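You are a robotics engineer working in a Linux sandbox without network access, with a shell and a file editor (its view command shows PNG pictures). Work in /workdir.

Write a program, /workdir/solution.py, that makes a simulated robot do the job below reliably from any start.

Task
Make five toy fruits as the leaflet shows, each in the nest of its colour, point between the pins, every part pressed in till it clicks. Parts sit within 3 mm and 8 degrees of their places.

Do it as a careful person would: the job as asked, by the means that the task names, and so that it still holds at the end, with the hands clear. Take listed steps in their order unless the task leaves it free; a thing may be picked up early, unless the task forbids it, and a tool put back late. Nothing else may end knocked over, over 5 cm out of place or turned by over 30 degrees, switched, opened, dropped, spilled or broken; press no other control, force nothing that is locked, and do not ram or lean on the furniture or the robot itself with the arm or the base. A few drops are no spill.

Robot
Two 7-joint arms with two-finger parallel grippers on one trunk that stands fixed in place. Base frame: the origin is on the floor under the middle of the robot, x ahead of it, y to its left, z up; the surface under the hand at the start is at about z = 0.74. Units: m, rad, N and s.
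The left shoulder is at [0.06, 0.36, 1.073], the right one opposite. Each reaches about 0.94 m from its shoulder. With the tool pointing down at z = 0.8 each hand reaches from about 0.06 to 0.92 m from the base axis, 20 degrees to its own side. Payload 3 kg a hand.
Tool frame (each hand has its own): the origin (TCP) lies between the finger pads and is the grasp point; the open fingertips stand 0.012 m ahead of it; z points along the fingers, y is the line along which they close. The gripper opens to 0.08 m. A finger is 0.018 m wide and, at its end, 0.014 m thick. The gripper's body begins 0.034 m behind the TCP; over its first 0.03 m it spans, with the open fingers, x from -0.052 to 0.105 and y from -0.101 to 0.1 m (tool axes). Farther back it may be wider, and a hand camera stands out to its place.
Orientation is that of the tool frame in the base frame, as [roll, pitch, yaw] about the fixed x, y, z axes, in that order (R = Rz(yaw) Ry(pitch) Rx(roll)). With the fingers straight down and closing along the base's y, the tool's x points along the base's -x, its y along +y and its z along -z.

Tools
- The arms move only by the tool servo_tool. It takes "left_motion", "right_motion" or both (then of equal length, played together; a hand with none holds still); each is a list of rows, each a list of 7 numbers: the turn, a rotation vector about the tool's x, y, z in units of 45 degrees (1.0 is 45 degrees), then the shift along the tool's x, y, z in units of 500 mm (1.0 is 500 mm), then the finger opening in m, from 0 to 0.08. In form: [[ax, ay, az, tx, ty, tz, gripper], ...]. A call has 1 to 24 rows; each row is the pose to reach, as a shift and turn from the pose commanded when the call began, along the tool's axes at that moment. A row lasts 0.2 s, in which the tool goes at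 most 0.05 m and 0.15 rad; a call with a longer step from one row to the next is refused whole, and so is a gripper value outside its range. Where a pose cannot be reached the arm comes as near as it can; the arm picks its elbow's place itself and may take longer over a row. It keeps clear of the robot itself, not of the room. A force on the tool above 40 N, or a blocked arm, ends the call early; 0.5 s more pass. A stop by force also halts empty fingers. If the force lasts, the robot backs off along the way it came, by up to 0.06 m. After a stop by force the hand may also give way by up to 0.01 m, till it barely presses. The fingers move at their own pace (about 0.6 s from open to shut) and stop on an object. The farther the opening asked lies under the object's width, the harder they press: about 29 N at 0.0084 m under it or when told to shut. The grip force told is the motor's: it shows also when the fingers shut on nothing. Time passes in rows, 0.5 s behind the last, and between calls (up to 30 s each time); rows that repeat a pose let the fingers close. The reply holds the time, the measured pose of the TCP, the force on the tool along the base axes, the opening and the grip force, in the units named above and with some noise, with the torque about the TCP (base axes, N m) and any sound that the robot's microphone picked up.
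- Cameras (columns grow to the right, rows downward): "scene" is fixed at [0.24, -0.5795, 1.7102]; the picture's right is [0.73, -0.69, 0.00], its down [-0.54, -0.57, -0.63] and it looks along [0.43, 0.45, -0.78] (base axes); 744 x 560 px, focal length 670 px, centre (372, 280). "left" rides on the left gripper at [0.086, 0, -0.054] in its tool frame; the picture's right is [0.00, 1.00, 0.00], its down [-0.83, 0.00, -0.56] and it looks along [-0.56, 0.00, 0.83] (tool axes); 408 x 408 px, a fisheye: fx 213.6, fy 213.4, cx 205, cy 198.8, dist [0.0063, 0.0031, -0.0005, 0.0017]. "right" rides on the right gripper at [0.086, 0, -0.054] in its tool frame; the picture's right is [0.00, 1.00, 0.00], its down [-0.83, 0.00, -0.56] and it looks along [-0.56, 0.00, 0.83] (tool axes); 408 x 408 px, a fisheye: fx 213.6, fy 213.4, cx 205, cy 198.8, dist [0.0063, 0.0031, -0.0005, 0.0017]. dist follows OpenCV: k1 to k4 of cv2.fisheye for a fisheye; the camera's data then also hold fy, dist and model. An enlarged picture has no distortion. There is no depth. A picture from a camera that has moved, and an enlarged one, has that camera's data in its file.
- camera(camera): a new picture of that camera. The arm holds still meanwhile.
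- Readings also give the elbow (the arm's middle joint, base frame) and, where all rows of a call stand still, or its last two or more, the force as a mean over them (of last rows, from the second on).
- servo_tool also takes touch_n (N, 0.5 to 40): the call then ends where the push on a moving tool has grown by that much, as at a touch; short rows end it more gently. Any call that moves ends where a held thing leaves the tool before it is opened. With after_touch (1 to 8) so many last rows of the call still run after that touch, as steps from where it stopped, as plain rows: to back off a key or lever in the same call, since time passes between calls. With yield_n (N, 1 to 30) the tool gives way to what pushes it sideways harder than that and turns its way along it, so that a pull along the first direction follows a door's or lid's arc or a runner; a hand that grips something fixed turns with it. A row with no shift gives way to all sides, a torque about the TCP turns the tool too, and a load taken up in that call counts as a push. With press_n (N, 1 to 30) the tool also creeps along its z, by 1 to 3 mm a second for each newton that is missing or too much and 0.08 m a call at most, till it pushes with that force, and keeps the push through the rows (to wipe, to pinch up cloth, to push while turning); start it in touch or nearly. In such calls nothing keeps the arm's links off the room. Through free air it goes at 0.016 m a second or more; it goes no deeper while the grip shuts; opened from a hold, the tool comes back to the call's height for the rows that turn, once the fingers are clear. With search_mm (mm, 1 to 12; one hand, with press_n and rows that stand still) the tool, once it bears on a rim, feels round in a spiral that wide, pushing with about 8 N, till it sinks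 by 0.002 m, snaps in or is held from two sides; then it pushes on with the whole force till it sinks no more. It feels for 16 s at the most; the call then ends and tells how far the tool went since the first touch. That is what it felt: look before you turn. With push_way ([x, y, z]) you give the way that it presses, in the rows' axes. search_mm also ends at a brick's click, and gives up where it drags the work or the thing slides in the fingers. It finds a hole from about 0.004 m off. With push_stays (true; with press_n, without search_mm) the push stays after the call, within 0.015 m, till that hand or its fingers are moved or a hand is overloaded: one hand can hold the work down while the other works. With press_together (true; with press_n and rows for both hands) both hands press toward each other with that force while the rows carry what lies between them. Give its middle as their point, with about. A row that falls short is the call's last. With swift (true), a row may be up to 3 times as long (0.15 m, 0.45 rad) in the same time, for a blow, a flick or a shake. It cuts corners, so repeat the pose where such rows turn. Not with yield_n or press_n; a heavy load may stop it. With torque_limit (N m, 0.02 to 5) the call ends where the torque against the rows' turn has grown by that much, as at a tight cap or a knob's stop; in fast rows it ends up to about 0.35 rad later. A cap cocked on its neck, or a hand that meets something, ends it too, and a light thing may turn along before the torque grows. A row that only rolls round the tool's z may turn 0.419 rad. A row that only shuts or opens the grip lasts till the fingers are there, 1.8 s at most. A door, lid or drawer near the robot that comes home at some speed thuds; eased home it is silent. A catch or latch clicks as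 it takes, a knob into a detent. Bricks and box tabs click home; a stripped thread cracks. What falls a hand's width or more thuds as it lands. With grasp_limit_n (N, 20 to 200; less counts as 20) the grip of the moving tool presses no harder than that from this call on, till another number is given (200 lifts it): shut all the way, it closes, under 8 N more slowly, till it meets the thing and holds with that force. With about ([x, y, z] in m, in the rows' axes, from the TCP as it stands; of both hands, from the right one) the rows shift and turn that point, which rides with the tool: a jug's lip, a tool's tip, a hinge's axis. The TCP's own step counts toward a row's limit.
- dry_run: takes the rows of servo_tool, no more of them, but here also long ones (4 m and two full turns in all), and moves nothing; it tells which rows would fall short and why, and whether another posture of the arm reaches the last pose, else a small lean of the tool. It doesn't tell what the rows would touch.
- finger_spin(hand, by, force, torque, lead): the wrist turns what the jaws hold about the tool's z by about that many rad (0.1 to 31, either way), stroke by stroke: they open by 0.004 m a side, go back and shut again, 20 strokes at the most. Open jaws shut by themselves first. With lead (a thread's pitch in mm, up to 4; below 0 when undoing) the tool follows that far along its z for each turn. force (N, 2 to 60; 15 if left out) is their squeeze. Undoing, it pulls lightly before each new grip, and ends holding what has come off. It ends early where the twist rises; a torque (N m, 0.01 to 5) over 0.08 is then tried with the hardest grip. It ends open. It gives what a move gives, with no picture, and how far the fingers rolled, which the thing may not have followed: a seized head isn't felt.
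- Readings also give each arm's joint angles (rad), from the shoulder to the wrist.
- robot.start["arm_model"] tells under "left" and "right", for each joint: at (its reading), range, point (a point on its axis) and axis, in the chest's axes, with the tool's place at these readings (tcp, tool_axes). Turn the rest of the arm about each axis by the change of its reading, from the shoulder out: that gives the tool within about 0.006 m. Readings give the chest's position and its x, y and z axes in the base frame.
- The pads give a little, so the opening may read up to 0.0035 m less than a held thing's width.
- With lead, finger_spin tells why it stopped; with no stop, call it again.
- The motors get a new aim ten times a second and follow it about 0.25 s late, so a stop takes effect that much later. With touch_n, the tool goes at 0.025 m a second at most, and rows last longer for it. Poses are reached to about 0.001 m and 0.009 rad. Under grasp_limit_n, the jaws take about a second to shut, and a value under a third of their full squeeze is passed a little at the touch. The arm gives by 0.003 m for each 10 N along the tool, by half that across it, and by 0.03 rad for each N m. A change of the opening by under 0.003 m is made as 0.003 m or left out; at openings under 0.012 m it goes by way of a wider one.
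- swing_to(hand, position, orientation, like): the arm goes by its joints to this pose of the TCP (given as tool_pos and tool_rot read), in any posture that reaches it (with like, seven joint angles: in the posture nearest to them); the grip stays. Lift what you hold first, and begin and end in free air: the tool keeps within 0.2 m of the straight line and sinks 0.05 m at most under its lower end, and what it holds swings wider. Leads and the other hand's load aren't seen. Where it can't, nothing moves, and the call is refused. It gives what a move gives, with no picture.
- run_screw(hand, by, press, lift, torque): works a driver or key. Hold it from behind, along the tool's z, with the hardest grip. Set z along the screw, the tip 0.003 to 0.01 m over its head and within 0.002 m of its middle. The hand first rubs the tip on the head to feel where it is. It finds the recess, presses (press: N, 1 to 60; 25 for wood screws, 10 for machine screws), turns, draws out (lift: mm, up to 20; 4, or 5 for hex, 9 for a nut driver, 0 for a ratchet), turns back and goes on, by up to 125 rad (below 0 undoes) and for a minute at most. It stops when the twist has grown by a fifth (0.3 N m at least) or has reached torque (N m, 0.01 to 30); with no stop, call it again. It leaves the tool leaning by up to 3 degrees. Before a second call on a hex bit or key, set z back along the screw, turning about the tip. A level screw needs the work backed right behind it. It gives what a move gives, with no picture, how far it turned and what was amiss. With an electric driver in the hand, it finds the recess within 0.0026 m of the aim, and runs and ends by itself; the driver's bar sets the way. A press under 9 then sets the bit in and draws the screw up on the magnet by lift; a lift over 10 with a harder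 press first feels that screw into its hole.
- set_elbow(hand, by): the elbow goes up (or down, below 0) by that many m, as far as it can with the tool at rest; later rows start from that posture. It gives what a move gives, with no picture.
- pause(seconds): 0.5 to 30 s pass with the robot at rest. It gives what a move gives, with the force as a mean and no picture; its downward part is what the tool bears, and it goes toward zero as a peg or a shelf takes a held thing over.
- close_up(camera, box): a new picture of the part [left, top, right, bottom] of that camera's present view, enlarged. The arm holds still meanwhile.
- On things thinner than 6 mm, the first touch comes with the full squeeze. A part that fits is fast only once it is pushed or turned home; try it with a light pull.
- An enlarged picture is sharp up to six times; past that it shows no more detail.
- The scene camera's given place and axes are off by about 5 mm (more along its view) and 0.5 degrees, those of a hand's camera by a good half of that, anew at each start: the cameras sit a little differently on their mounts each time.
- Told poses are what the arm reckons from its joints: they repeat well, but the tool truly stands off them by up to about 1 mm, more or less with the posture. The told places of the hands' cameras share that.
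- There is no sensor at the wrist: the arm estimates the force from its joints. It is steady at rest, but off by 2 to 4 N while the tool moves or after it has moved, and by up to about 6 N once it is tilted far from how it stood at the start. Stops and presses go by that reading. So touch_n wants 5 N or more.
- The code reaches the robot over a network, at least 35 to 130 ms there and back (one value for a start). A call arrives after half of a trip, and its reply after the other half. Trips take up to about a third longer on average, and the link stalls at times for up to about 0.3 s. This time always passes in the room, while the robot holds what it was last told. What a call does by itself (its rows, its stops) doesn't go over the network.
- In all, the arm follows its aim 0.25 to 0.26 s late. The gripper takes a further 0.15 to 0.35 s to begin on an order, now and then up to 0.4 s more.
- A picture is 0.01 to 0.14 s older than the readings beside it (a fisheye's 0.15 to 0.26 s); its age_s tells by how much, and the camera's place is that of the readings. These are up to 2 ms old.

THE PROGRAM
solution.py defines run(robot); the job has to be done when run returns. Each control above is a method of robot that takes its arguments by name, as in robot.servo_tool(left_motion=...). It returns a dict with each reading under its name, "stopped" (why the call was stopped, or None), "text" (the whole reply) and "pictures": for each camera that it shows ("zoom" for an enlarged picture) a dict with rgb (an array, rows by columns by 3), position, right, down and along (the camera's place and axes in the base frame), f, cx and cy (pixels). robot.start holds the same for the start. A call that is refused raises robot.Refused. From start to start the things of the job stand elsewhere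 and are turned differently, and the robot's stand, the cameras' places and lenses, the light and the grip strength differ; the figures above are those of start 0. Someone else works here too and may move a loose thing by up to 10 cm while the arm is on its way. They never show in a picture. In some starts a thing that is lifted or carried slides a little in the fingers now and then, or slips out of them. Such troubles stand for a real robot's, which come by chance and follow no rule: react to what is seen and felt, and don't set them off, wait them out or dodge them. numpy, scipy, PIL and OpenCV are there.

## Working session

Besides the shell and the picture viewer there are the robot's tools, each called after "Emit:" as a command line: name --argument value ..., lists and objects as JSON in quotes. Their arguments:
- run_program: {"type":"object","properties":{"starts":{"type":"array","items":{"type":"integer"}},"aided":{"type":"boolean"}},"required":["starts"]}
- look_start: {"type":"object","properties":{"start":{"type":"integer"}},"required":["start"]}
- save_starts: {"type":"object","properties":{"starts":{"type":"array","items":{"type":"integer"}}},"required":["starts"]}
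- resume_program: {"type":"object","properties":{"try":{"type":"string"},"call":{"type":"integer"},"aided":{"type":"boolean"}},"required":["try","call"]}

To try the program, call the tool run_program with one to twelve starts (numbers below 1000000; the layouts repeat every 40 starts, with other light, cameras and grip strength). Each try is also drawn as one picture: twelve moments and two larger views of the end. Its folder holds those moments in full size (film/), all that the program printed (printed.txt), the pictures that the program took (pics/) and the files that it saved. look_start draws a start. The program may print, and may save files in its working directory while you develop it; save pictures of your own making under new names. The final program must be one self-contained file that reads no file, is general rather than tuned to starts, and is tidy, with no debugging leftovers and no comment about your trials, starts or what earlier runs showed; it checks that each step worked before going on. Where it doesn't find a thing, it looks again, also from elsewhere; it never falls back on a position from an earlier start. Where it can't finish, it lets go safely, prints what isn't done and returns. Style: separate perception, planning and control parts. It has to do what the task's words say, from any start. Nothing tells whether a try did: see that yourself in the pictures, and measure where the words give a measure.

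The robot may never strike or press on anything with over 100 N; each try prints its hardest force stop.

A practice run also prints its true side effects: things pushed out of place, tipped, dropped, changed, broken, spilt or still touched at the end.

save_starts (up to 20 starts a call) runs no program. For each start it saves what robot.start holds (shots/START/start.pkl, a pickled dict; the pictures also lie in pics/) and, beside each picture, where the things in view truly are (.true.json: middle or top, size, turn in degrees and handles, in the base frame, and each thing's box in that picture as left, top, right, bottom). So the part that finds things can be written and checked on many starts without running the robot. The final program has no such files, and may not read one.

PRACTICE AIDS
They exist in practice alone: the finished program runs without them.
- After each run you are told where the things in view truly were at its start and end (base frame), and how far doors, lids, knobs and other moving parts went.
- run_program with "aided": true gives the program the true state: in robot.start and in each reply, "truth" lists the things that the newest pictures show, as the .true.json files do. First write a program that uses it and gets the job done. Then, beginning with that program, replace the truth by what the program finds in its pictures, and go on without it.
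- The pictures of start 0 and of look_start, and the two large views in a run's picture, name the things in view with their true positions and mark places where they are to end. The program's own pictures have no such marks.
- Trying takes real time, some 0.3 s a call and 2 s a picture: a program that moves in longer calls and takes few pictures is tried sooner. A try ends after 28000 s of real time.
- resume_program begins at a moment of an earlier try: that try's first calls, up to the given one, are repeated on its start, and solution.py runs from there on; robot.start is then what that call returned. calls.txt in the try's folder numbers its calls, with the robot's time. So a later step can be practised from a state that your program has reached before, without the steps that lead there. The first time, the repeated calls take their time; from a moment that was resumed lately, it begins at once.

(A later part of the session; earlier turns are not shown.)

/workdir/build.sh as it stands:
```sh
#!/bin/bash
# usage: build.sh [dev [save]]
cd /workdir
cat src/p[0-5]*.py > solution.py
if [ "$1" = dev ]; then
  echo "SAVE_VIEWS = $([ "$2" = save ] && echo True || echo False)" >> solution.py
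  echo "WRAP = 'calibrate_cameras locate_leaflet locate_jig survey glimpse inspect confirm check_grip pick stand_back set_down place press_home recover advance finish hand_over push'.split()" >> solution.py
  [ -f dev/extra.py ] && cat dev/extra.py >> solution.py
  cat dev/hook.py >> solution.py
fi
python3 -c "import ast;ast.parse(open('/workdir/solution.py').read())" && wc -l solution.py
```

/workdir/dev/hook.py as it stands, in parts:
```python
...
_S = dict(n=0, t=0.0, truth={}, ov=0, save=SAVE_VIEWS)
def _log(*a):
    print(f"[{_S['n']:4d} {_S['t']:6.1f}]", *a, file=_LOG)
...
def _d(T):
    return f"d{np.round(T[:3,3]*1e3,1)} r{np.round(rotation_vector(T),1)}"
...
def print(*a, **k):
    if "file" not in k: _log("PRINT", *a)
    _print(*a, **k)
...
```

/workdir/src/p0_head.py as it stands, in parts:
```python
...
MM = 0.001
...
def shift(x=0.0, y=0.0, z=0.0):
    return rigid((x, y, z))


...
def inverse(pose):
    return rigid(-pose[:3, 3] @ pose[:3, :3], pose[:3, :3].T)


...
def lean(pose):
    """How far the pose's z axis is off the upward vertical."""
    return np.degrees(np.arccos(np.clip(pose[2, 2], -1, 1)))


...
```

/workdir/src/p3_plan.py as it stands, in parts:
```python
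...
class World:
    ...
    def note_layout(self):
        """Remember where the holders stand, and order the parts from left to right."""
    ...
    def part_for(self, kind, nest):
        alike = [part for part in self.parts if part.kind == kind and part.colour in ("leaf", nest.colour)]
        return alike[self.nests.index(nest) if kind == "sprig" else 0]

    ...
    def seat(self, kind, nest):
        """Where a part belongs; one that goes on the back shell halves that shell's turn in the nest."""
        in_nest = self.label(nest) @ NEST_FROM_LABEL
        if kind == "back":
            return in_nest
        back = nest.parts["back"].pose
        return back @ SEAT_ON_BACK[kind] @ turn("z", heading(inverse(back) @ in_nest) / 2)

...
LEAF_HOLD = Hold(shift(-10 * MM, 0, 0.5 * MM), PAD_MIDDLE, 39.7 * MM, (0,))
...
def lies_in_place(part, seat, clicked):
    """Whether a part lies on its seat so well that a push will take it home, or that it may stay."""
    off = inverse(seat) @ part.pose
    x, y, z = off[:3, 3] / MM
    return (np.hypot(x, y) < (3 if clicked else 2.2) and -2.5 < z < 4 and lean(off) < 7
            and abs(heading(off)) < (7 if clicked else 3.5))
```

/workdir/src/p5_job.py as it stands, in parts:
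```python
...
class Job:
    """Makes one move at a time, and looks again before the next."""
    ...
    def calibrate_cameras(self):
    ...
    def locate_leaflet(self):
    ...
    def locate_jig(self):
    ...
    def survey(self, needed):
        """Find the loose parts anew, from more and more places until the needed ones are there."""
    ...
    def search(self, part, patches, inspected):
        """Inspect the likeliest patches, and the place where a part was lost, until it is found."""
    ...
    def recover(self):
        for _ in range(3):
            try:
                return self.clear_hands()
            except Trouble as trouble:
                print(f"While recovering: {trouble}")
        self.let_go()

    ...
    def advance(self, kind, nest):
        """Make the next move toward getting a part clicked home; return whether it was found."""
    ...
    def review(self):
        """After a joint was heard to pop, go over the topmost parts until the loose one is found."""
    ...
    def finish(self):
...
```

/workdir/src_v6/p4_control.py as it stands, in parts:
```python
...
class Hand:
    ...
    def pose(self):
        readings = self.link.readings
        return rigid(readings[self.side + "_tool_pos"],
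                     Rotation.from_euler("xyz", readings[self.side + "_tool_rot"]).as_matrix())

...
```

```bash
cd /workdir; cat > dev/st1.py <<'EOF'
import re,glob,collections,sys
import numpy as np
rows=[]
for f in sorted(glob.glob('/workdir/runs/0*/log.txt')):
    L=open(f).read().splitlines()
    for i,l in enumerate(L):
        m=re.search(r'PLAN sprig at \(([-\d.]+),([-\d.]+),([-\d.]+)\) h([-\d.]+) l([-\d.]+): (\w+) (\w+) az(-?\d+) p(-?\d+) (F?) -> seat',l)
        if not m: continue
        j=i+1
        while j<len(L) and '] advance' not in L[j]: j+=1
        seg='\n'.join(L[i:j])
        if 'stand_back' not in seg or 'DROP' in seg: continue
        g=re.search(r'grip d\[([^\]]+)\] r\[([^\]]+)\] ([\d.]+)',seg)
        s=re.search(r'slide d\[([^\]]+)\] r\[([^\]]+)\] ([\d.]+)',seg)
        q=re.findall(r'find1 sprig leaf q([\d.]+) \(([-\d.]+),([-\d.]+),([-\d.]+)\) h([-\d.]+) l([-\d.]+)',seg[seg.index('stand_back'):])
        if not(g and s and q): continue
        nxt='\n'.join(L[j:j+3])
        out='press' if 'press_home' in nxt else ('lost' if float(q[0][0])<0.6 else 'redo')
        rows.append(dict(run=f.split('/')[-2],n=l[1:5],hold=m[7],pitch=int(m[9]),F=m[10],z0=float(m[3]),l0=float(m[5]),grip=np.array(g[1].split(),float),op=float(g[3]),sd=np.array(s[1].split(),float),sr=np.array(s[2].split(),float),out=out,q=q[0]))
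if __name__=='__main__':
    c=collections.defaultdict(collections.Counter)
    for r in rows:
        if int(r['run'][:3])>=int(sys.argv[1]): c[(r['hold'],r['pitch'])][r['out']]+=1
    for k in sorted(c): print(k,dict(c[k]))
    for r in rows:
        if r['out']!='press' and int(r['run'][:3])>=int(sys.argv[1]): print(r['run'],r['n'],r['hold'],r['pitch'],r['F'],r['z0'],r['l0'],r['grip'],r['op'],r['sd'],r['sr'],r['out'],r['q'][0],r['q'][3:])
EOF
python3 dev/st1.py 30
```

```text
('LEAF_HOLD', -40) {'redo': 1, 'press': 1}
('LEAF_HOLD', -30) {'press': 1}
('LEAF_HOLD', -25) {'press': 1}
('LEAF_HOLD', -20) {'redo': 1, 'press': 2}
('LEAF_HOLD', -15) {'redo': 2, 'press': 6}
('LEAF_HOLD', -10) {'redo': 3, 'press': 5}
('LEAF_HOLD', -5) {'redo': 5, 'press': 21}
('LEAF_HOLD', 0) {'redo': 38, 'press': 54, 'lost': 1}
('LEAF_HOLD', 5) {'redo': 8, 'press': 39, 'lost': 1}
('LEAF_HOLD', 10) {'redo': 13, 'press': 93, 'lost': 4}
('LEAF_HOLD', 15) {'redo': 2, 'press': 14}
('ROOT_HOLD', -20) {'redo': 2}
('ROOT_HOLD', -15) {'press': 3, 'redo': 1}
('ROOT_HOLD', -10) {'redo': 32, 'press': 13}
('ROOT_HOLD', -5) {'redo': 2, 'press': 1}
('ROOT_HOLD', 0) {'redo': 6}
('ROOT_HOLD', 10) {'redo': 2}
('ROOT_HOLD', 20) {'redo': 3}
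035_start8  124 ROOT_HOLD 20  766.7 39.8 [0.4 0.1 5. ] 0.0367 [-0.4 -0.2  0. ] [-0.9  2.3 -0.8] redo 0.95 ('771.9', '0.7', '1.0')
036_start8   78 ROOT_HOLD 20  766.4 40.2 [ 0.4 -0.3  5. ] 0.0367 [-0.5  0.3  0. ] [-0.9  2.3 -0.2] redo 0.97 ('772.0', '-0.3', '0.5')
038_start8   80 LEAF_HOLD 0  758.0 5.8 [-9.9  0.1  5.2] 0.0382 [-0.5 -0.1  0.8] [ 0. -0. -0.] redo 0.95 ('772.0', '0.9', '0.6')
039_start8   99 ROOT_HOLD 20  766.6 39.4 [ 0.5 -1.1  5.3] 0.0367 [-0.6  0.8  0.5] [2.1 0.2 2.2] redo 0.96 ('742.6', '2.9', '4.8')
039_start8  120 ROOT_HOLD -10  742.6 4.8 [ 0.7 -0.  11.9] 0.0362 [-0.6  0.8  0.5] [2.1 0.2 2.2] redo 0.99 ('742.2', '0.6', '5.1')
039_start8  139 ROOT_HOLD -10  742.2 5.1 [ 0.2  0.1 12.2] 0.0365 [-0.6  0.8  0.5] [2.1 0.2 2.2] redo 0.99 ('741.9', '0.4', '5.0')
039_start8  158 ROOT_HOLD -10  741.9 5.0 [ 0.4 -0.2 12.4] 0.0369 [-0.6  0.8  0.5] [2.1 0.2 2.2] redo 0.99 ('741.9', '0.8', '5.1')
039_start8  177 ROOT_HOLD -10  741.9 5.1 [ 0.5 -0.2 12.5] 0.0364 [-0.6  0.8  0.5] [2.1 0.2 2.2] redo 0.99 ('742.0', '-0.3', '5.2')
039_start8  196 ROOT_HOLD -10  742.0 5.2 [ 0.9  0.8 12.2] 0.0362 [-0.6  0.8  0.5] [2.1 0.2 2.2] redo 0.99 ('742.0', '-1.8', '5.1')
039_start8  215 ROOT_HOLD -10  742.0 5.1 [-0.1 -0.3 12.2] 0.0365 [-0.6  0.8  0.5] [2.1 0.2 2.2] redo 0.99 ('742.2', '1.7', '5.2')
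039_start8  234 ROOT_HOLD -10  742.2 5.2 [ 0.9  0.  12.3] 0.0362 [-0.6  0.8  0.5] [2.1 0.2 2.2] redo 0.99 ('742.0', '0.1', '5.2')
039_start8  253 ROOT_HOLD -10  742.0 5.2 [ 1.   0.2 12. ] 0.0362 [-0.6  0.8  0.5] [2.1 0.2 2.2] redo 1.00 ('741.8', '-1.5', '5.1')
039_start8  272 ROOT_HOLD -10  741.8 5.1 [ 1.3  0.3 12. ] 0.0362 [-0.6  0.8  0.5] [2.1 0.2 2.2] redo 0.99 ('742.1', '0.4', '5.1')
039_start8  291 ROOT_HOLD -10  742.1 5.1 [ 1.4 -0.2 12.1] 0.0362 [-0.6  0.8  0.5] [2.1 0.2 2.2] redo 0.99 ('742.1', '0.3', '5.2')
039_start8  308 ROOT_HOLD -10  742.1 5.2 [ 0.6 -0.3 12.1] 0.0364 [-0.6  0.8  0.5] [2.1 0.2 2.2] redo 0.99 ('742.1', '0.9', '5.1')
039_start8  325 ROOT_HOLD -10  742.1 5.1 [ 0.8 -0.4 12.1] 0.036 [-0.6  0.8  0.5] [2.1 0.2 2.2] redo 0.90 ('771.4', '2.6', '0.5')
040_start8  142 LEAF_HOLD 0  758.2 6.1 [-10.    0.9   5.2] 0.0382 [-0.4 -0.5  0.3] [-0. -0.  0.] redo 0.95 ('771.9', '1.5', '0.4')
041_start10  119 LEAF_HOLD -15 F 756.1 6.1 [9.1 0.5 7.5] 0.0377 [1.4 0.3 0.1] [-0. -0. -0.] redo 0.85 ('772.4', '0.8', '0.7')
041_start10  330 LEAF_HOLD -15 F 758.4 6.0 [ 9.5 -0.7  7.9] 0.0377 [ 1.  -0.7  0.5] [ 0.4 -1.1  0.1] redo 0.82 ('772.1', '-0.9', '1.8')
041_start10  367 LEAF_HOLD -5  757.5 5.4 [-10.    0.2   6.2] 0.0377 [-0.5 -0.1  0.8] [ 0. -0. -0.] redo 0.84 ('771.7', '0.7', '0.9')
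041_start10  397 LEAF_HOLD 0  757.1 6.5 [-10.3   0.    5.2] 0.0377 [-0.2 -0.1  0.4] [ 0.  0. -0.] redo 0.84 ('771.6', '1.3', '0.9')
041_start10  428 LEAF_HOLD 0  757.1 6.0 [-9.8  0.1  5.2] 0.0377 [-0.1  0.1  1.2] [-0. -0.  0.] redo 0.84 ('771.5', '0.4', '0.7')
041_start11   79 LEAF_HOLD 0  758.1 6.3 [-10.7   0.4   4.6] 0.0388 [-0.5 -0.2 -0. ] [-0.  0.  0.] redo 0.93 ('772.1', '2.4', '0.8')
041_start11  257 LEAF_HOLD 0  758.2 5.8 [-10.3   0.4   5.3] 0.0388 [-0.5 -0.2  0.2] [-0. -0.  0.] redo 0.93 ('771.6', '1.0', '0.4')
041_start11  289 LEAF_HOLD 0  757.4 6.1 [-10.3   0.1   4. ] 0.0388 [-0.6 -0.1  0.5] [-0. -0.  0.] redo 0.86 ('772.1', '1.5', '0.7')
041_start11  324 LEAF_HOLD 0  757.3 6.3 [-10.7  -0.1   4.4] 0.0388 [-1.6  0.1 -0.2] [-0. -0. -0.] redo 0.92 ('772.1', '1.8', '0.6')
041_start11  353 LEAF_HOLD 0  757.6 5.5 [-10.3  -0.6   4.9] 0.0388 [-0.7  0.4  0.7] [ 0. -0. -0.] redo 0.91 ('772.2', '3.6', '0.5')
041_start12   81 LEAF_HOLD -5  754.6 5.9 [-11.1   0.3   5.7] 0.0387 [-1.2 -0.2  1.1] [-0. -0.  0.] redo 0.90 ('772.3', '4.1', '1.2')
041_start12  235 LEAF_HOLD -10 F 758.0 6.3 [ 9.2 -0.4  7.1] 0.0387 [ 0.5 -0.3  0.8] [ 0. -0.  0.] redo 0.79 ('772.7', '0.9', '0.4')
041_start12  271 LEAF_HOLD 0  758.4 5.3 [-9.9 -0.5  5.5] 0.0387 [-0.   0.3  0.3] [-0.1  0.6 -0.6] redo 0.87 ('772.1', '0.4', '0.6')
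041_start12  305 LEAF_HOLD 0  757.7 6.5 [-10.1   0.3   5. ] 0.0387 [-0.7 -0.2  0.7] [-0. -0.  0.] redo 0.88 ('772.2', '-0.9', '0.4')
041_start12  351 ROOT_HOLD -10 F 742.7 6.2 [-10.1   0.7   4.7] 0.0387 [-0.7 -0.2  0.7] [-0. -0.  0.] redo 0.88 ('772.2', '-0.9', '0.4')
041_start12  362 ROOT_HOLD 0  743.3 5.9 [-10.1   0.7   4.7] 0.0387 [-0.7 -0.2  0.7] [-0. -0.  0.] redo 0.88 ('772.2', '-0.9', '0.4')
041_start12  372 ROOT_HOLD 0 F 743.0 6.1 [-10.1   0.7   4.7] 0.0387 [-0.7 -0.2  0.7] [-0. -0.  0.] redo 0.88 ('772.2', '-0.9', '0.4')
041_start12  384 ROOT_HOLD -10 F 743.0 5.8 [-10.1   0.7   4.7] 0.0387 [-0.7 -0.2  0.7] [-0. -0.  0.] redo 0.88 ('772.2', '-0.9', '0.4')
041_start12  392 ROOT_HOLD 0  743.3 5.8 [-10.1   0.7   4.7] 0.0387 [-0.7 -0.2  0.7] [-0. -0.  0.] redo 0.88 ('772.2', '-0.9', '0.4')
041_start12  402 ROOT_HOLD -5  742.4 5.6 [-10.1   0.7   4.7] 0.0387 [-0.7 -0.2  0.7] [-0. -0.  0.] redo 0.88 ('772.2', '-0.9', '0.4')
041_start12  415 ROOT_HOLD 0 F 741.6 5.8 [-10.1   0.7   4.7] 0.0387 [-0.7 -0.2  0.7] [-0. -0.  0.] redo 0.88 ('772.2', '-0.9', '0.4')
041_start12  426 ROOT_HOLD -10 F 742.9 5.6 [-10.1   0.7   4.7] 0.0387 [-0.7 -0.2  0.7] [-0. -0.  0.] redo 0.88 ('772.2', '-0.9', '0.4')
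041_start12  435 ROOT_HOLD 10  743.2 5.7 [-10.1   0.7   4.7] 0.0387 [-0.7 -0.2  0.7] [-0. -0.  0.] redo 0.88 ('772.2', '-0.9', '0.4')
041_start12  447 ROOT_HOLD 0  743.5 6.1 [-10.1   0.7   4.7] 0.0387 [-0.7 -0.2  0.7] [-0. -0.  0.] redo 0.88 ('772.2', '-0.9', '0.4')
041_start12  457 ROOT_HOLD -5  742.6 5.6 [-10.1   0.7   4.7] 0.0387 [-0.7 -0.2  0.7] [-0. -0.  0.] redo 0.88 ('772.2', '-0.9', '0.4')
041_start12  470 ROOT_HOLD -20 F 742.6 5.5 [-10.1   0.7   4.7] 0.0387 [-0.7 -0.2  0.7] [-0. -0.  0.] redo 0.88 ('772.2', '-0.9', '0.4')
041_start12  484 ROOT_HOLD -20 F 743.4 4.8 [-10.1   0.7   4.7] 0.0387 [-0.7 -0.2  0.7] [-0. -0.  0.] redo 0.88 ('772.2', '-0.9', '0.4')
041_start12  494 ROOT_HOLD 10 F 743.0 4.5 [-10.1   0.7   4.7] 0.0387 [-0.7 -0.2  0.7] [-0. -0.  0.] redo 0.88 ('772.2', '-0.9', '0.4')
041_start12  504 ROOT_HOLD 0 F 743.2 5.9 [-10.1   0.7   4.7] 0.0387 [-0.7 -0.2  0.7] [-0. -0.  0.] redo 0.88 ('772.2', '-0.9', '0.4')
041_start12  514 LEAF_HOLD 0  758.0 5.8 [-10.1   0.7   4.7] 0.0387 [-0.7 -0.2  0.7] [-0. -0.  0.] redo 0.88 ('772.2', '-0.9', '0.4')
041_start13   90 LEAF_HOLD -10  757.5 6.0 [-10.   -0.2   6.3] 0.0386 [-1.5  0.3  0.9] [ 0. -0. -0.] redo 0.88 ('772.0', '1.8', '0.9')
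041_start13  238 LEAF_HOLD -5  757.9 6.0 [-10.7  -0.3   6.3] 0.0386 [-0.1 -0.1  0.3] [ 0.  0. -0.] redo 0.88 ('772.0', '-0.5', '0.1')
041_start13  270 LEAF_HOLD 0  757.4 6.4 [-9.5  0.3  5.6] 0.0386 [-0.1 -0.2  0.7] [-0. -0.  0.] redo 0.86 ('772.4', '0.5', '0.6')
041_start13  301 LEAF_HOLD 0  757.6 6.2 [-10.5  -0.6   5. ] 0.0386 [-0.   0.6  0. ] [ 0.  0. -0.] redo 0.88 ('772.3', '0.0', '0.5')
041_start13  330 LEAF_HOLD 0  757.7 5.7 [-10.1  -0.    4.6] 0.0386 [-0.2 -0.   0. ] [ 0.  0. -0.] redo 0.85 ('772.3', '-0.2', '0.3')
041_start14   91 LEAF_HOLD -40 F 758.2 5.9 [ 7.1  0.  11.5] 0.0387 [ 0.5 -0.   0.4] [-0. -0. -0.] redo 0.89 ('773.1', '-1.7', '1.0')
041_start14  250 LEAF_HOLD -20 F 759.7 6.3 [9.2 0.1 8.1] 0.0387 [0.6 0.  0.7] [ 0. -0.  0.] redo 0.84 ('773.1', '-0.1', '0.7')
041_start14  287 LEAF_HOLD 0  758.7 5.5 [-10.2  -0.7   5.5] 0.0387 [0.2 0.6 0.9] [-0.7  0.2 -1.3] redo 0.83 ('772.8', '1.7', '0.7')
041_start14  315 LEAF_HOLD 0  758.0 6.4 [-9.8 -0.4  5.2] 0.0387 [-0.2  0.4  0.6] [ 0. -0. -0.] redo 0.87 ('772.7', '1.3', '0.5')
041_start14  343 LEAF_HOLD 0  758.4 5.7 [-9.3 -0.2  4.5] 0.0387 [-0.6  0.1  0.6] [ 0. -0. -0.] redo 0.88 ('772.5', '2.5', '0.5')
041_start15   99 LEAF_HOLD 0  760.5 6.1 [-10.6   0.6   4.3] 0.0384 [-0.7 -0.4  0.5] [-0.  0.  0.] redo 0.94 ('771.5', '1.8', '0.4')
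041_start15  314 LEAF_HOLD 0  757.3 5.8 [-10.7  -0.7   4. ] 0.0384 [-0.4  0.3 -0.2] [-0.2  0.1 -1.3] redo 0.91 ('771.7', '-0.9', '0.5')
041_start15  347 LEAF_HOLD 0  756.9 6.0 [-10.6  -0.1   5. ] 0.0384 [-0.2 -0.1  0.4] [ 0. -0. -0.] redo 0.90 ('771.8', '-2.8', '0.1')
041_start15  375 LEAF_HOLD 0  757.3 6.1 [-10.4  -0.3   5.2] 0.0384 [-0.1  0.2  0.5] [ 0. -0. -0.] redo 0.90 ('772.0', '-1.1', '0.8')
041_start15  408 LEAF_HOLD 0  757.4 5.8 [-9.3  0.6  4.9] 0.0384 [-0.1 -0.2  0.4] [-0. -0.  0.] redo 0.90 ('772.2', '1.0', '0.6')
042_start13   91 LEAF_HOLD -10  758.2 6.0 [-9.6 -0.2  6.5] 0.0386 [-0.6  0.4  0.3] [-0. -0.  0.] redo 0.90 ('772.0', '6.6', '0.9')
042_start13  249 LEAF_HOLD -5  757.5 6.2 [-10.4  -0.1   6.1] 0.0386 [-0.2 -0.   0.1] [ 0.  0. -0.] redo 0.88 ('772.0', '10.4', '0.8')
042_start13  279 LEAF_HOLD 0  757.5 6.4 [-10.1  -0.2   4.4] 0.0386 [ 0.  -0.  -0.1] [-0.3 -0.2 -1.3] redo 0.87 ('772.2', '7.8', '1.1')
042_start13  311 LEAF_HOLD 0  757.9 6.2 [-9.3 -0.3  5. ] 0.0386 [-0.1 -0.1 -0.3] [ 0.   0.6 -1.5] redo 0.89 ('772.4', '10.2', '1.1')
042_start13  339 LEAF_HOLD 0  758.0 5.8 [-9.5  0.2  4.7] 0.0386 [-0.2 -0.1  0.4] [-0. -0.  0.] redo 0.90 ('772.2', '13.7', '1.0')
042_start4   80 LEAF_HOLD 0  757.1 5.9 [-10.1  -1.1   4.8] 0.0382 [-0.7  0.8  0.4] [-0.9  0.6 -2.3] redo 0.95 ('772.1', '6.3', '0.2')
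042_start4  238 LEAF_HOLD 0  758.5 6.0 [-10.   -0.    5.3] 0.0384 [-1.   0.   0.2] [ 0. -0. -0.] redo 0.90 ('772.7', '9.6', '0.4')
042_start4  272 LEAF_HOLD 0  758.3 6.0 [-9.9 -0.6  4.6] 0.0382 [-0.6  0.4  0.5] [-0.4 -0.5 -1.1] redo 0.94 ('772.9', '7.2', '1.1')
042_start4  302 LEAF_HOLD 0  758.1 6.1 [-10.1  -0.3   5.3] 0.0382 [-0.4  0.3  0.5] [ 0. -0. -0.] redo 0.89 ('773.1', '9.4', '1.1')
042_start4  332 LEAF_HOLD 0  758.7 5.6 [-10.2   0.4   5.5] 0.0384 [-1.1 -0.2  0.6] [-0. -0.  0.] redo 0.91 ('772.6', '15.3', '1.2')
043_start16   92 LEAF_HOLD 0  758.1 5.5 [-10.3   0.2   4.7] 0.0387 [-1.  -0.3  0.5] [ 0.1  0.1 -0.9] redo 0.93 ('772.3', '-1.8', '0.5')
043_start16  442 LEAF_HOLD 5  758.2 5.7 [-10.4   0.3   3.4] 0.0387 [-0.4 -0.  -0.2] [-0.  0.  0.] redo 0.92 ('772.1', '0.8', '0.4')
043_start16  477 LEAF_HOLD 0  758.0 5.8 [-9.8 -0.1  4.5] 0.0387 [-0.3  0.3  0.8] [ 0. -0. -0.] redo 0.91 ('772.2', '2.8', '0.1')
043_start16  512 LEAF_HOLD 15  757.4 5.9 [-9.4 -0.4  1.8] 0.0387 [-0.2  0.2  0.2] [-0.1  0.4 -1.4] redo 0.93 ('773.0', '4.4', '1.1')
043_start16  546 LEAF_HOLD 5  758.5 5.5 [-9.8 -0.2  4.4] 0.0387 [-0.1  0.2  0.4] [ 0. -0. -0.] redo 0.89 ('772.2', '0.2', '0.5')
043_start17   93 LEAF_HOLD 5  758.4 6.0 [-10.4   0.    3.5] 0.0386 [ 0.2  0.  -0.3] [ 0.  0. -0.] redo 0.98 ('772.5', '2.0', '0.3')
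043_start17  359 LEAF_HOLD 5  758.4 5.8 [-10.2  -0.5   3.7] 0.0386 [ 0.4  0.3 -0. ] [ 0.  0. -0.] redo 0.93 ('772.5', '-1.9', '0.1')
043_start17  392 LEAF_HOLD 0  757.8 5.9 [-10.8  -0.5   5.4] 0.0386 [0.6 0.2 1.2] [-0.2 -0.9 -1. ] redo 0.88 ('772.4', '-2.3', '0.1')
043_start17  426 LEAF_HOLD 10  757.6 6.1 [-10.3  -0.1   3.4] 0.0389 [-0.4  0.   0.3] [ 0.3  0.4 -0.7] redo 0.91 ('772.7', '1.4', '0.5')
043_start17  452 LEAF_HOLD 0  772.4 0.5 [-9.9  0.   5.1] 0.0389 [ 0.4 -0.2 -0.8] [-0.  0.  0.] redo 0.88 ('772.5', '-2.0', '0.4')
043_start17  483 LEAF_HOLD 5  758.6 5.7 [-10.   -0.2   4.2] 0.0386 [ 0.5  0.1 -0.2] [ 0.  0. -0.] redo 0.90 ('772.6', '-1.2', '0.2')
045_start3 2281 ROOT_HOLD -10  743.2 4.9 [ 0.1 -0.6 12.2] 0.0371 [-0.8  0.6  1. ] [ 1.6  0.  -2.5] redo 0.89 ('772.1', '0.1', '0.7')
046_start5  174 LEAF_HOLD 0  759.1 5.6 [-10.2   0.1   4.7] 0.0377 [-1.1 -0.2  0.1] [ 0. -0. -0.] redo 0.91 ('772.2', '-3.3', '0.2')
047_start41  366 LEAF_HOLD 10  757.9 5.7 [-10.4  -0.3   3.4] 0.0386 [-0.1  0.1  0.6] [-0.1  0.2 -1.5] redo 0.92 ('772.1', '-4.4', '0.5')
048_start47  414 LEAF_HOLD 5  758.0 5.9 [-9.6  0.2  3.8] 0.0383 [-1.2  0.  -0.9] [ 0.5  0.4 -0. ] lost 0.00 ('770.8', '-0.8', '0.1')
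048_start51  479 LEAF_HOLD 0  758.9 5.7 [-10.7  -0.4   5.1] 0.0382 [-0.9  0.4  1.9] [ 0. -0. -0.] redo 0.86 ('773.0', '3.8', '0.3')
048_start51  504 LEAF_HOLD 0  773.0 0.3 [-10.1   0.3   5.8] 0.0377 [-1.1 -0.4 -0.9] [-0.1  5.1 -0.7] lost 0.00 ('771.8', '0.1', '0.1')
057_start51  100 ROOT_HOLD -15  742.5 4.0 [ 0.8  0.3 12.9] 0.0365 [-1.2 -0.4  0.7] [-0. -0.  0.] redo 0.83 ('772.6', '-4.0', '0.8')
058_start56  505 LEAF_HOLD 10  758.5 6.0 [-9.4 -0.4  1.8] 0.038 [ 0.2 -0.1  0.8] [-0.6 -1.7 -2.8] redo 0.92 ('772.7', '-4.8', '1.5')
058_start58  615 LEAF_HOLD 10  758.9 6.3 [-10.    0.8   2. ] 0.0382 [ 0.1 -0.4  0.2] [ 0.4 -0.5  1.4] redo 1.00 ('743.2', '-0.3', '4.9')
058_start58  638 ROOT_HOLD -10  743.2 4.9 [ 0.9  0.8 12.3] 0.0362 [-1.1 -0.9  0.9] [-0. -0.  0.] redo 0.97 ('742.4', '0.4', '4.9')
058_start58  659 ROOT_HOLD -10  742.4 4.9 [ 0.5  0.6 12.2] 0.0364 [-0.8 -0.6  0.7] [ 0.9 -0.  -0.8] redo 0.97 ('742.9', '-1.1', '4.9')
058_start58  685 ROOT_HOLD -10  742.9 4.9 [ 1.   0.2 11.7] 0.0362 [-0.5 -0.2  0.3] [ 0.8 -0.2 -0.4] redo 0.99 ('742.7', '0.6', '5.0')
058_start58  712 ROOT_HOLD -10  742.7 5.0 [ 0.5  0.1 12.1] 0.0364 [-0.9 -0.1  0.7] [-0. -0.  0.] redo 0.98 ('742.5', '-1.9', '4.9')
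058_start58  739 ROOT_HOLD -10  742.5 4.9 [ 0.7 -0.3 12.2] 0.0364 [-0.9  0.5  0.8] [ 0. -0. -0.] redo 0.98 ('742.6', '-0.5', '5.0')
058_start58  760 ROOT_HOLD -10  742.6 5.0 [ 0.2 -0.2 12.6] 0.0368 [-0.9  0.   1.6] [ 1.8  0.3 -1.7] redo 0.97 ('742.8', '0.5', '4.9')
058_start58  781 ROOT_HOLD -10  742.8 4.9 [ 0.9  0.1 12.2] 0.0364 [-0.3 -0.   0.7] [-1.1 -0.2  0.1] redo 0.97 ('742.8', '0.1', '5.0')
058_start58  805 ROOT_HOLD -10  742.8 5.0 [ 0.8 -0.3 12.2] 0.0364 [-0.2  0.2  1. ] [ 2.1  0.3 -1.9] redo 0.97 ('742.7', '1.0', '4.9')
058_start58  832 ROOT_HOLD -10  742.7 4.9 [ 0.8  0.  12.2] 0.0364 [-0.8  0.1  0.8] [ 0. -0. -0.] redo 0.97 ('742.8', '-0.1', '5.0')
058_start58  856 ROOT_HOLD -10  742.8 5.0 [ 0.7 -0.3 12.1] 0.0364 [-0.8  0.3  1.1] [ 1.6  0.2 -1.2] redo 0.96 ('742.9', '-0.3', '4.9')
058_start58  882 ROOT_HOLD -10  742.9 4.9 [ 0.3 -0.4 12.3] 0.0366 [-0.9  0.2  1. ] [ 1.5 -0.2 -0.7] redo 0.97 ('742.9', '-0.1', '5.0')
058_start58  903 ROOT_HOLD -10  742.9 5.0 [ 0.4  0.1 12.2] 0.0366 [-0.5 -0.2  0.6] [ 0.6 -0.1 -0.7] redo 0.97 ('742.7', '-0.2', '4.9')
058_start58  929 ROOT_HOLD -10  742.7 4.9 [ 0.8 -0.3 12. ] 0.0364 [-0.9  0.3  0.8] [ 1.1 -0.  -0.6] redo 0.96 ('742.8', '-0.0', '5.0')
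058_start58  956 ROOT_HOLD -10  742.8 5.0 [ 0.9 -0.5 11.9] 0.0364 [-0.3  0.4  0.9] [ 1.8 -0.2 -1. ] redo 0.97 ('742.6', '0.4', '5.1')
058_start58  981 ROOT_HOLD -10  742.6 5.1 [ 0.1 -0.3 12.2] 0.0368 [-1.   0.1  0.7] [ 1.  -0.1 -0.4] redo 0.96 ('742.7', '0.5', '4.9')
058_start59  381 LEAF_HOLD 10  757.5 6.0 [-9.1  0.7  2. ] 0.0381 [-0.2 -0.3  0.3] [-0. -0.  0.] redo 0.94 ('771.7', '-4.4', '0.3')
060_start83  587 LEAF_HOLD 10  757.5 5.6 [-9.3 -0.7  1.9] 0.0381 [-0.1  0.3 -0.1] [-0.5  0.1 -1.4] redo 0.98 ('772.6', '-4.0', '0.3')
060_start83  611 LEAF_HOLD 10  772.6 0.3 [-9.9 -0.6  2.2] 0.0381 [-0.1  0.3 -0. ] [-0.2  1.1 -1.4] redo 0.93 ('773.0', '-9.0', '2.8')
060_start83  665 LEAF_HOLD 10  758.1 5.7 [-10.   -0.6   2.2] 0.0381 [-0.2  0.3  0.5] [-0.2  0.6 -1.1] redo 0.94 ('772.8', '-7.7', '3.2')
066_start120  472 LEAF_HOLD -5  758.1 6.2 [-10.1   0.2   5. ] 0.0386 [-0.7  0.1  0.3] [-0. -0.  0.] redo 0.91 ('772.0', '5.6', '0.5')
066_start124  473 LEAF_HOLD 5  758.8 5.8 [-9.8  0.1  2.6] 0.0381 [-0.6 -0.1  1.1] [-0. -0.  0.] redo 0.92 ('772.5', '0.4', '0.4')
067_start132  166 ROOT_HOLD -10  755.4 5.9 [0.5 0.3 3.5] 0.0352 [-0.6 -0.1  1.2] [-0. -0.  0.] redo 0.90 ('772.2', '5.1', '0.9')
067_start135  490 LEAF_HOLD 10  758.0 6.4 [-9.6 -0.4  1.7] 0.0385 [ 0.2  0.2 -0.3] [ 0.  0. -0.] lost 0.00 ('770.7', '1.0', '0.1')
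067_start137  541 LEAF_HOLD 10  758.4 5.9 [-9.8 -0.1  1.7] 0.0384 [-0.5 -0.1  0.1] [-0.4  1.3 -1.1] lost 0.48 ('764.8', '2.5', '10.5')
067_start137  572 LEAF_HOLD 15  767.9 42.9 [-9.6  0.8  5.8] 0.0384 [-0.6 -0.6  0.5] [-0.4  0.5  0.8] redo 0.90 ('772.4', '2.8', '1.3')
067_start160  372 LEAF_HOLD 0  757.2 6.2 [-10.1   0.9   4.1] 0.038 [-0.6 -0.6  0.6] [-0. -0.  0.] redo 0.90 ('772.4', '-5.2', '0.7')
067_start160  397 LEAF_HOLD 10  772.4 0.7 [-9.8 -0.4  1.8] 0.038 [ 0.3 -0.1  0.4] [-0.3  2.1 -2.4] redo 0.96 ('772.7', '-5.6', '0.6')
067_start160  421 LEAF_HOLD 10  772.7 0.6 [-9.5  0.3  2.2] 0.0381 [-0.  -0.1  0.4] [-0.5  2.3  0.2] lost 0.14 ('767.7', '-15.2', '0.4')
067_start163   92 LEAF_HOLD 5  759.9 6.0 [-9.5 -0.4  2.9] 0.0378 [-0.  -0.   0.8] [-0.7  0.  -1.9] redo 0.94 ('772.0', '-5.5', '0.6')
067_start163  427 LEAF_HOLD 10  757.6 6.1 [-9.2  0.2  1.3] 0.0378 [-0.4 -0.5  0.1] [-0.2  0.7 -0.7] redo 0.95 ('771.9', '-5.4', '1.1')
067_start163  451 LEAF_HOLD 10  771.9 1.1 [-10.6   0.1   2.2] 0.0378 [ 0.1 -0.3  0.6] [ 0.9  1.6 -0.8] redo 0.95 ('772.0', '-6.3', '0.7')
067_start163  507 LEAF_HOLD 10  757.7 6.6 [-9.4 -0.1  1.7] 0.0378 [-0.5 -0.2  0.5] [ 0.  0. -0.] redo 0.94 ('771.9', '-4.2', '1.3')
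067_start167  471 LEAF_HOLD 10  757.8 5.8 [-9.6  0.7  2.2] 0.0378 [ 0.5 -0.4  0.3] [-0.  0.  0.] lost 0.43 ('757.9', '-1.7', '0.9')
067_start171   94 LEAF_HOLD 5  758.3 6.6 [-10.3   0.3   2.4] 0.0385 [-0.8  0.1  0.2] [0.3 0.4 1.3] redo 0.92 ('772.5', '4.6', '0.5')
067_start171  464 LEAF_HOLD 10  759.0 6.5 [-9.5  0.   1.8] 0.0385 [-0.9 -0.1  0.7] [-0.2  0.4 -0.9] redo 0.93 ('773.0', '3.4', '1.2')
```

```bash
cd /workdir; cat > dev/x_loop.py <<'EOF'

# ---- experiment: lay the first sprig on its seat again and again, with different holds ----
CONDS = [(-10, 3, 10), (-10, 8.5, 0), (-11.5, 8.5, 0), (-10, 8, 10)]
def run(robot):
    job = Job(robot); w = job.world
    job.calibrate_cameras(); job.locate_leaflet(); job.locate_jig(); job.survey(w.parts); w.note_layout()
    nest = w.nests[0]
    def step(kind):
        try:
            job.review(); job.advance(kind, nest); return True
        except Trouble as t:
            print('Trouble', t); job.recover()
    for _ in range(10):
        if 'back' not in nest.parts: step('back')
    job.ready = lambda part, nest: False
    part = w.part_for('sprig', nest)
    cond = [None]
    _pc = picking_cost
    def pc(arm, part, grasp, tool, floor):
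        c = _pc(arm, part, grasp, tool, floor)
        if grasp.hold is LEAF_HOLD and lean(part.pose) < 12:
            c += 20 * abs(grasp.pitch - cond[0][2])
        return c
    globals()['picking_cost'] = pc
    k0 = int(np.random.default_rng().integers(4))
    for i in range(44):
        cond[0] = CONDS[(i + k0) % len(CONDS)]
        object.__setattr__(LEAF_HOLD, 'point', shift(cond[0][0] * MM, 0, 0.5 * MM))
        object.__setattr__(LEAF_HOLD, 'depth', cond[0][1] * MM)
        nominal = not part.stray and not part.missing and lean(part.pose) < 12 and part.pose[2, 3] > 0.752
        n = _S['n']
        ok = step('sprig')
        if job.new_joints > 0:
            _log('CLICKED'); break
        if nominal and _S['n'] - n > 8:
            off = inverse(w.seat('sprig', nest)) @ part.pose
            _log('RESULT', cond[0], 'trouble' if not ok else 'lost' if part.stray else 'ok' if lies_in_place(part, w.seat('sprig', nest), False) else 'redo', _d(off))
    job.finish()
EOF
cp dev/x_loop.py dev/extra.py; ./build.sh dev
```

```text
2017 solution.py
```

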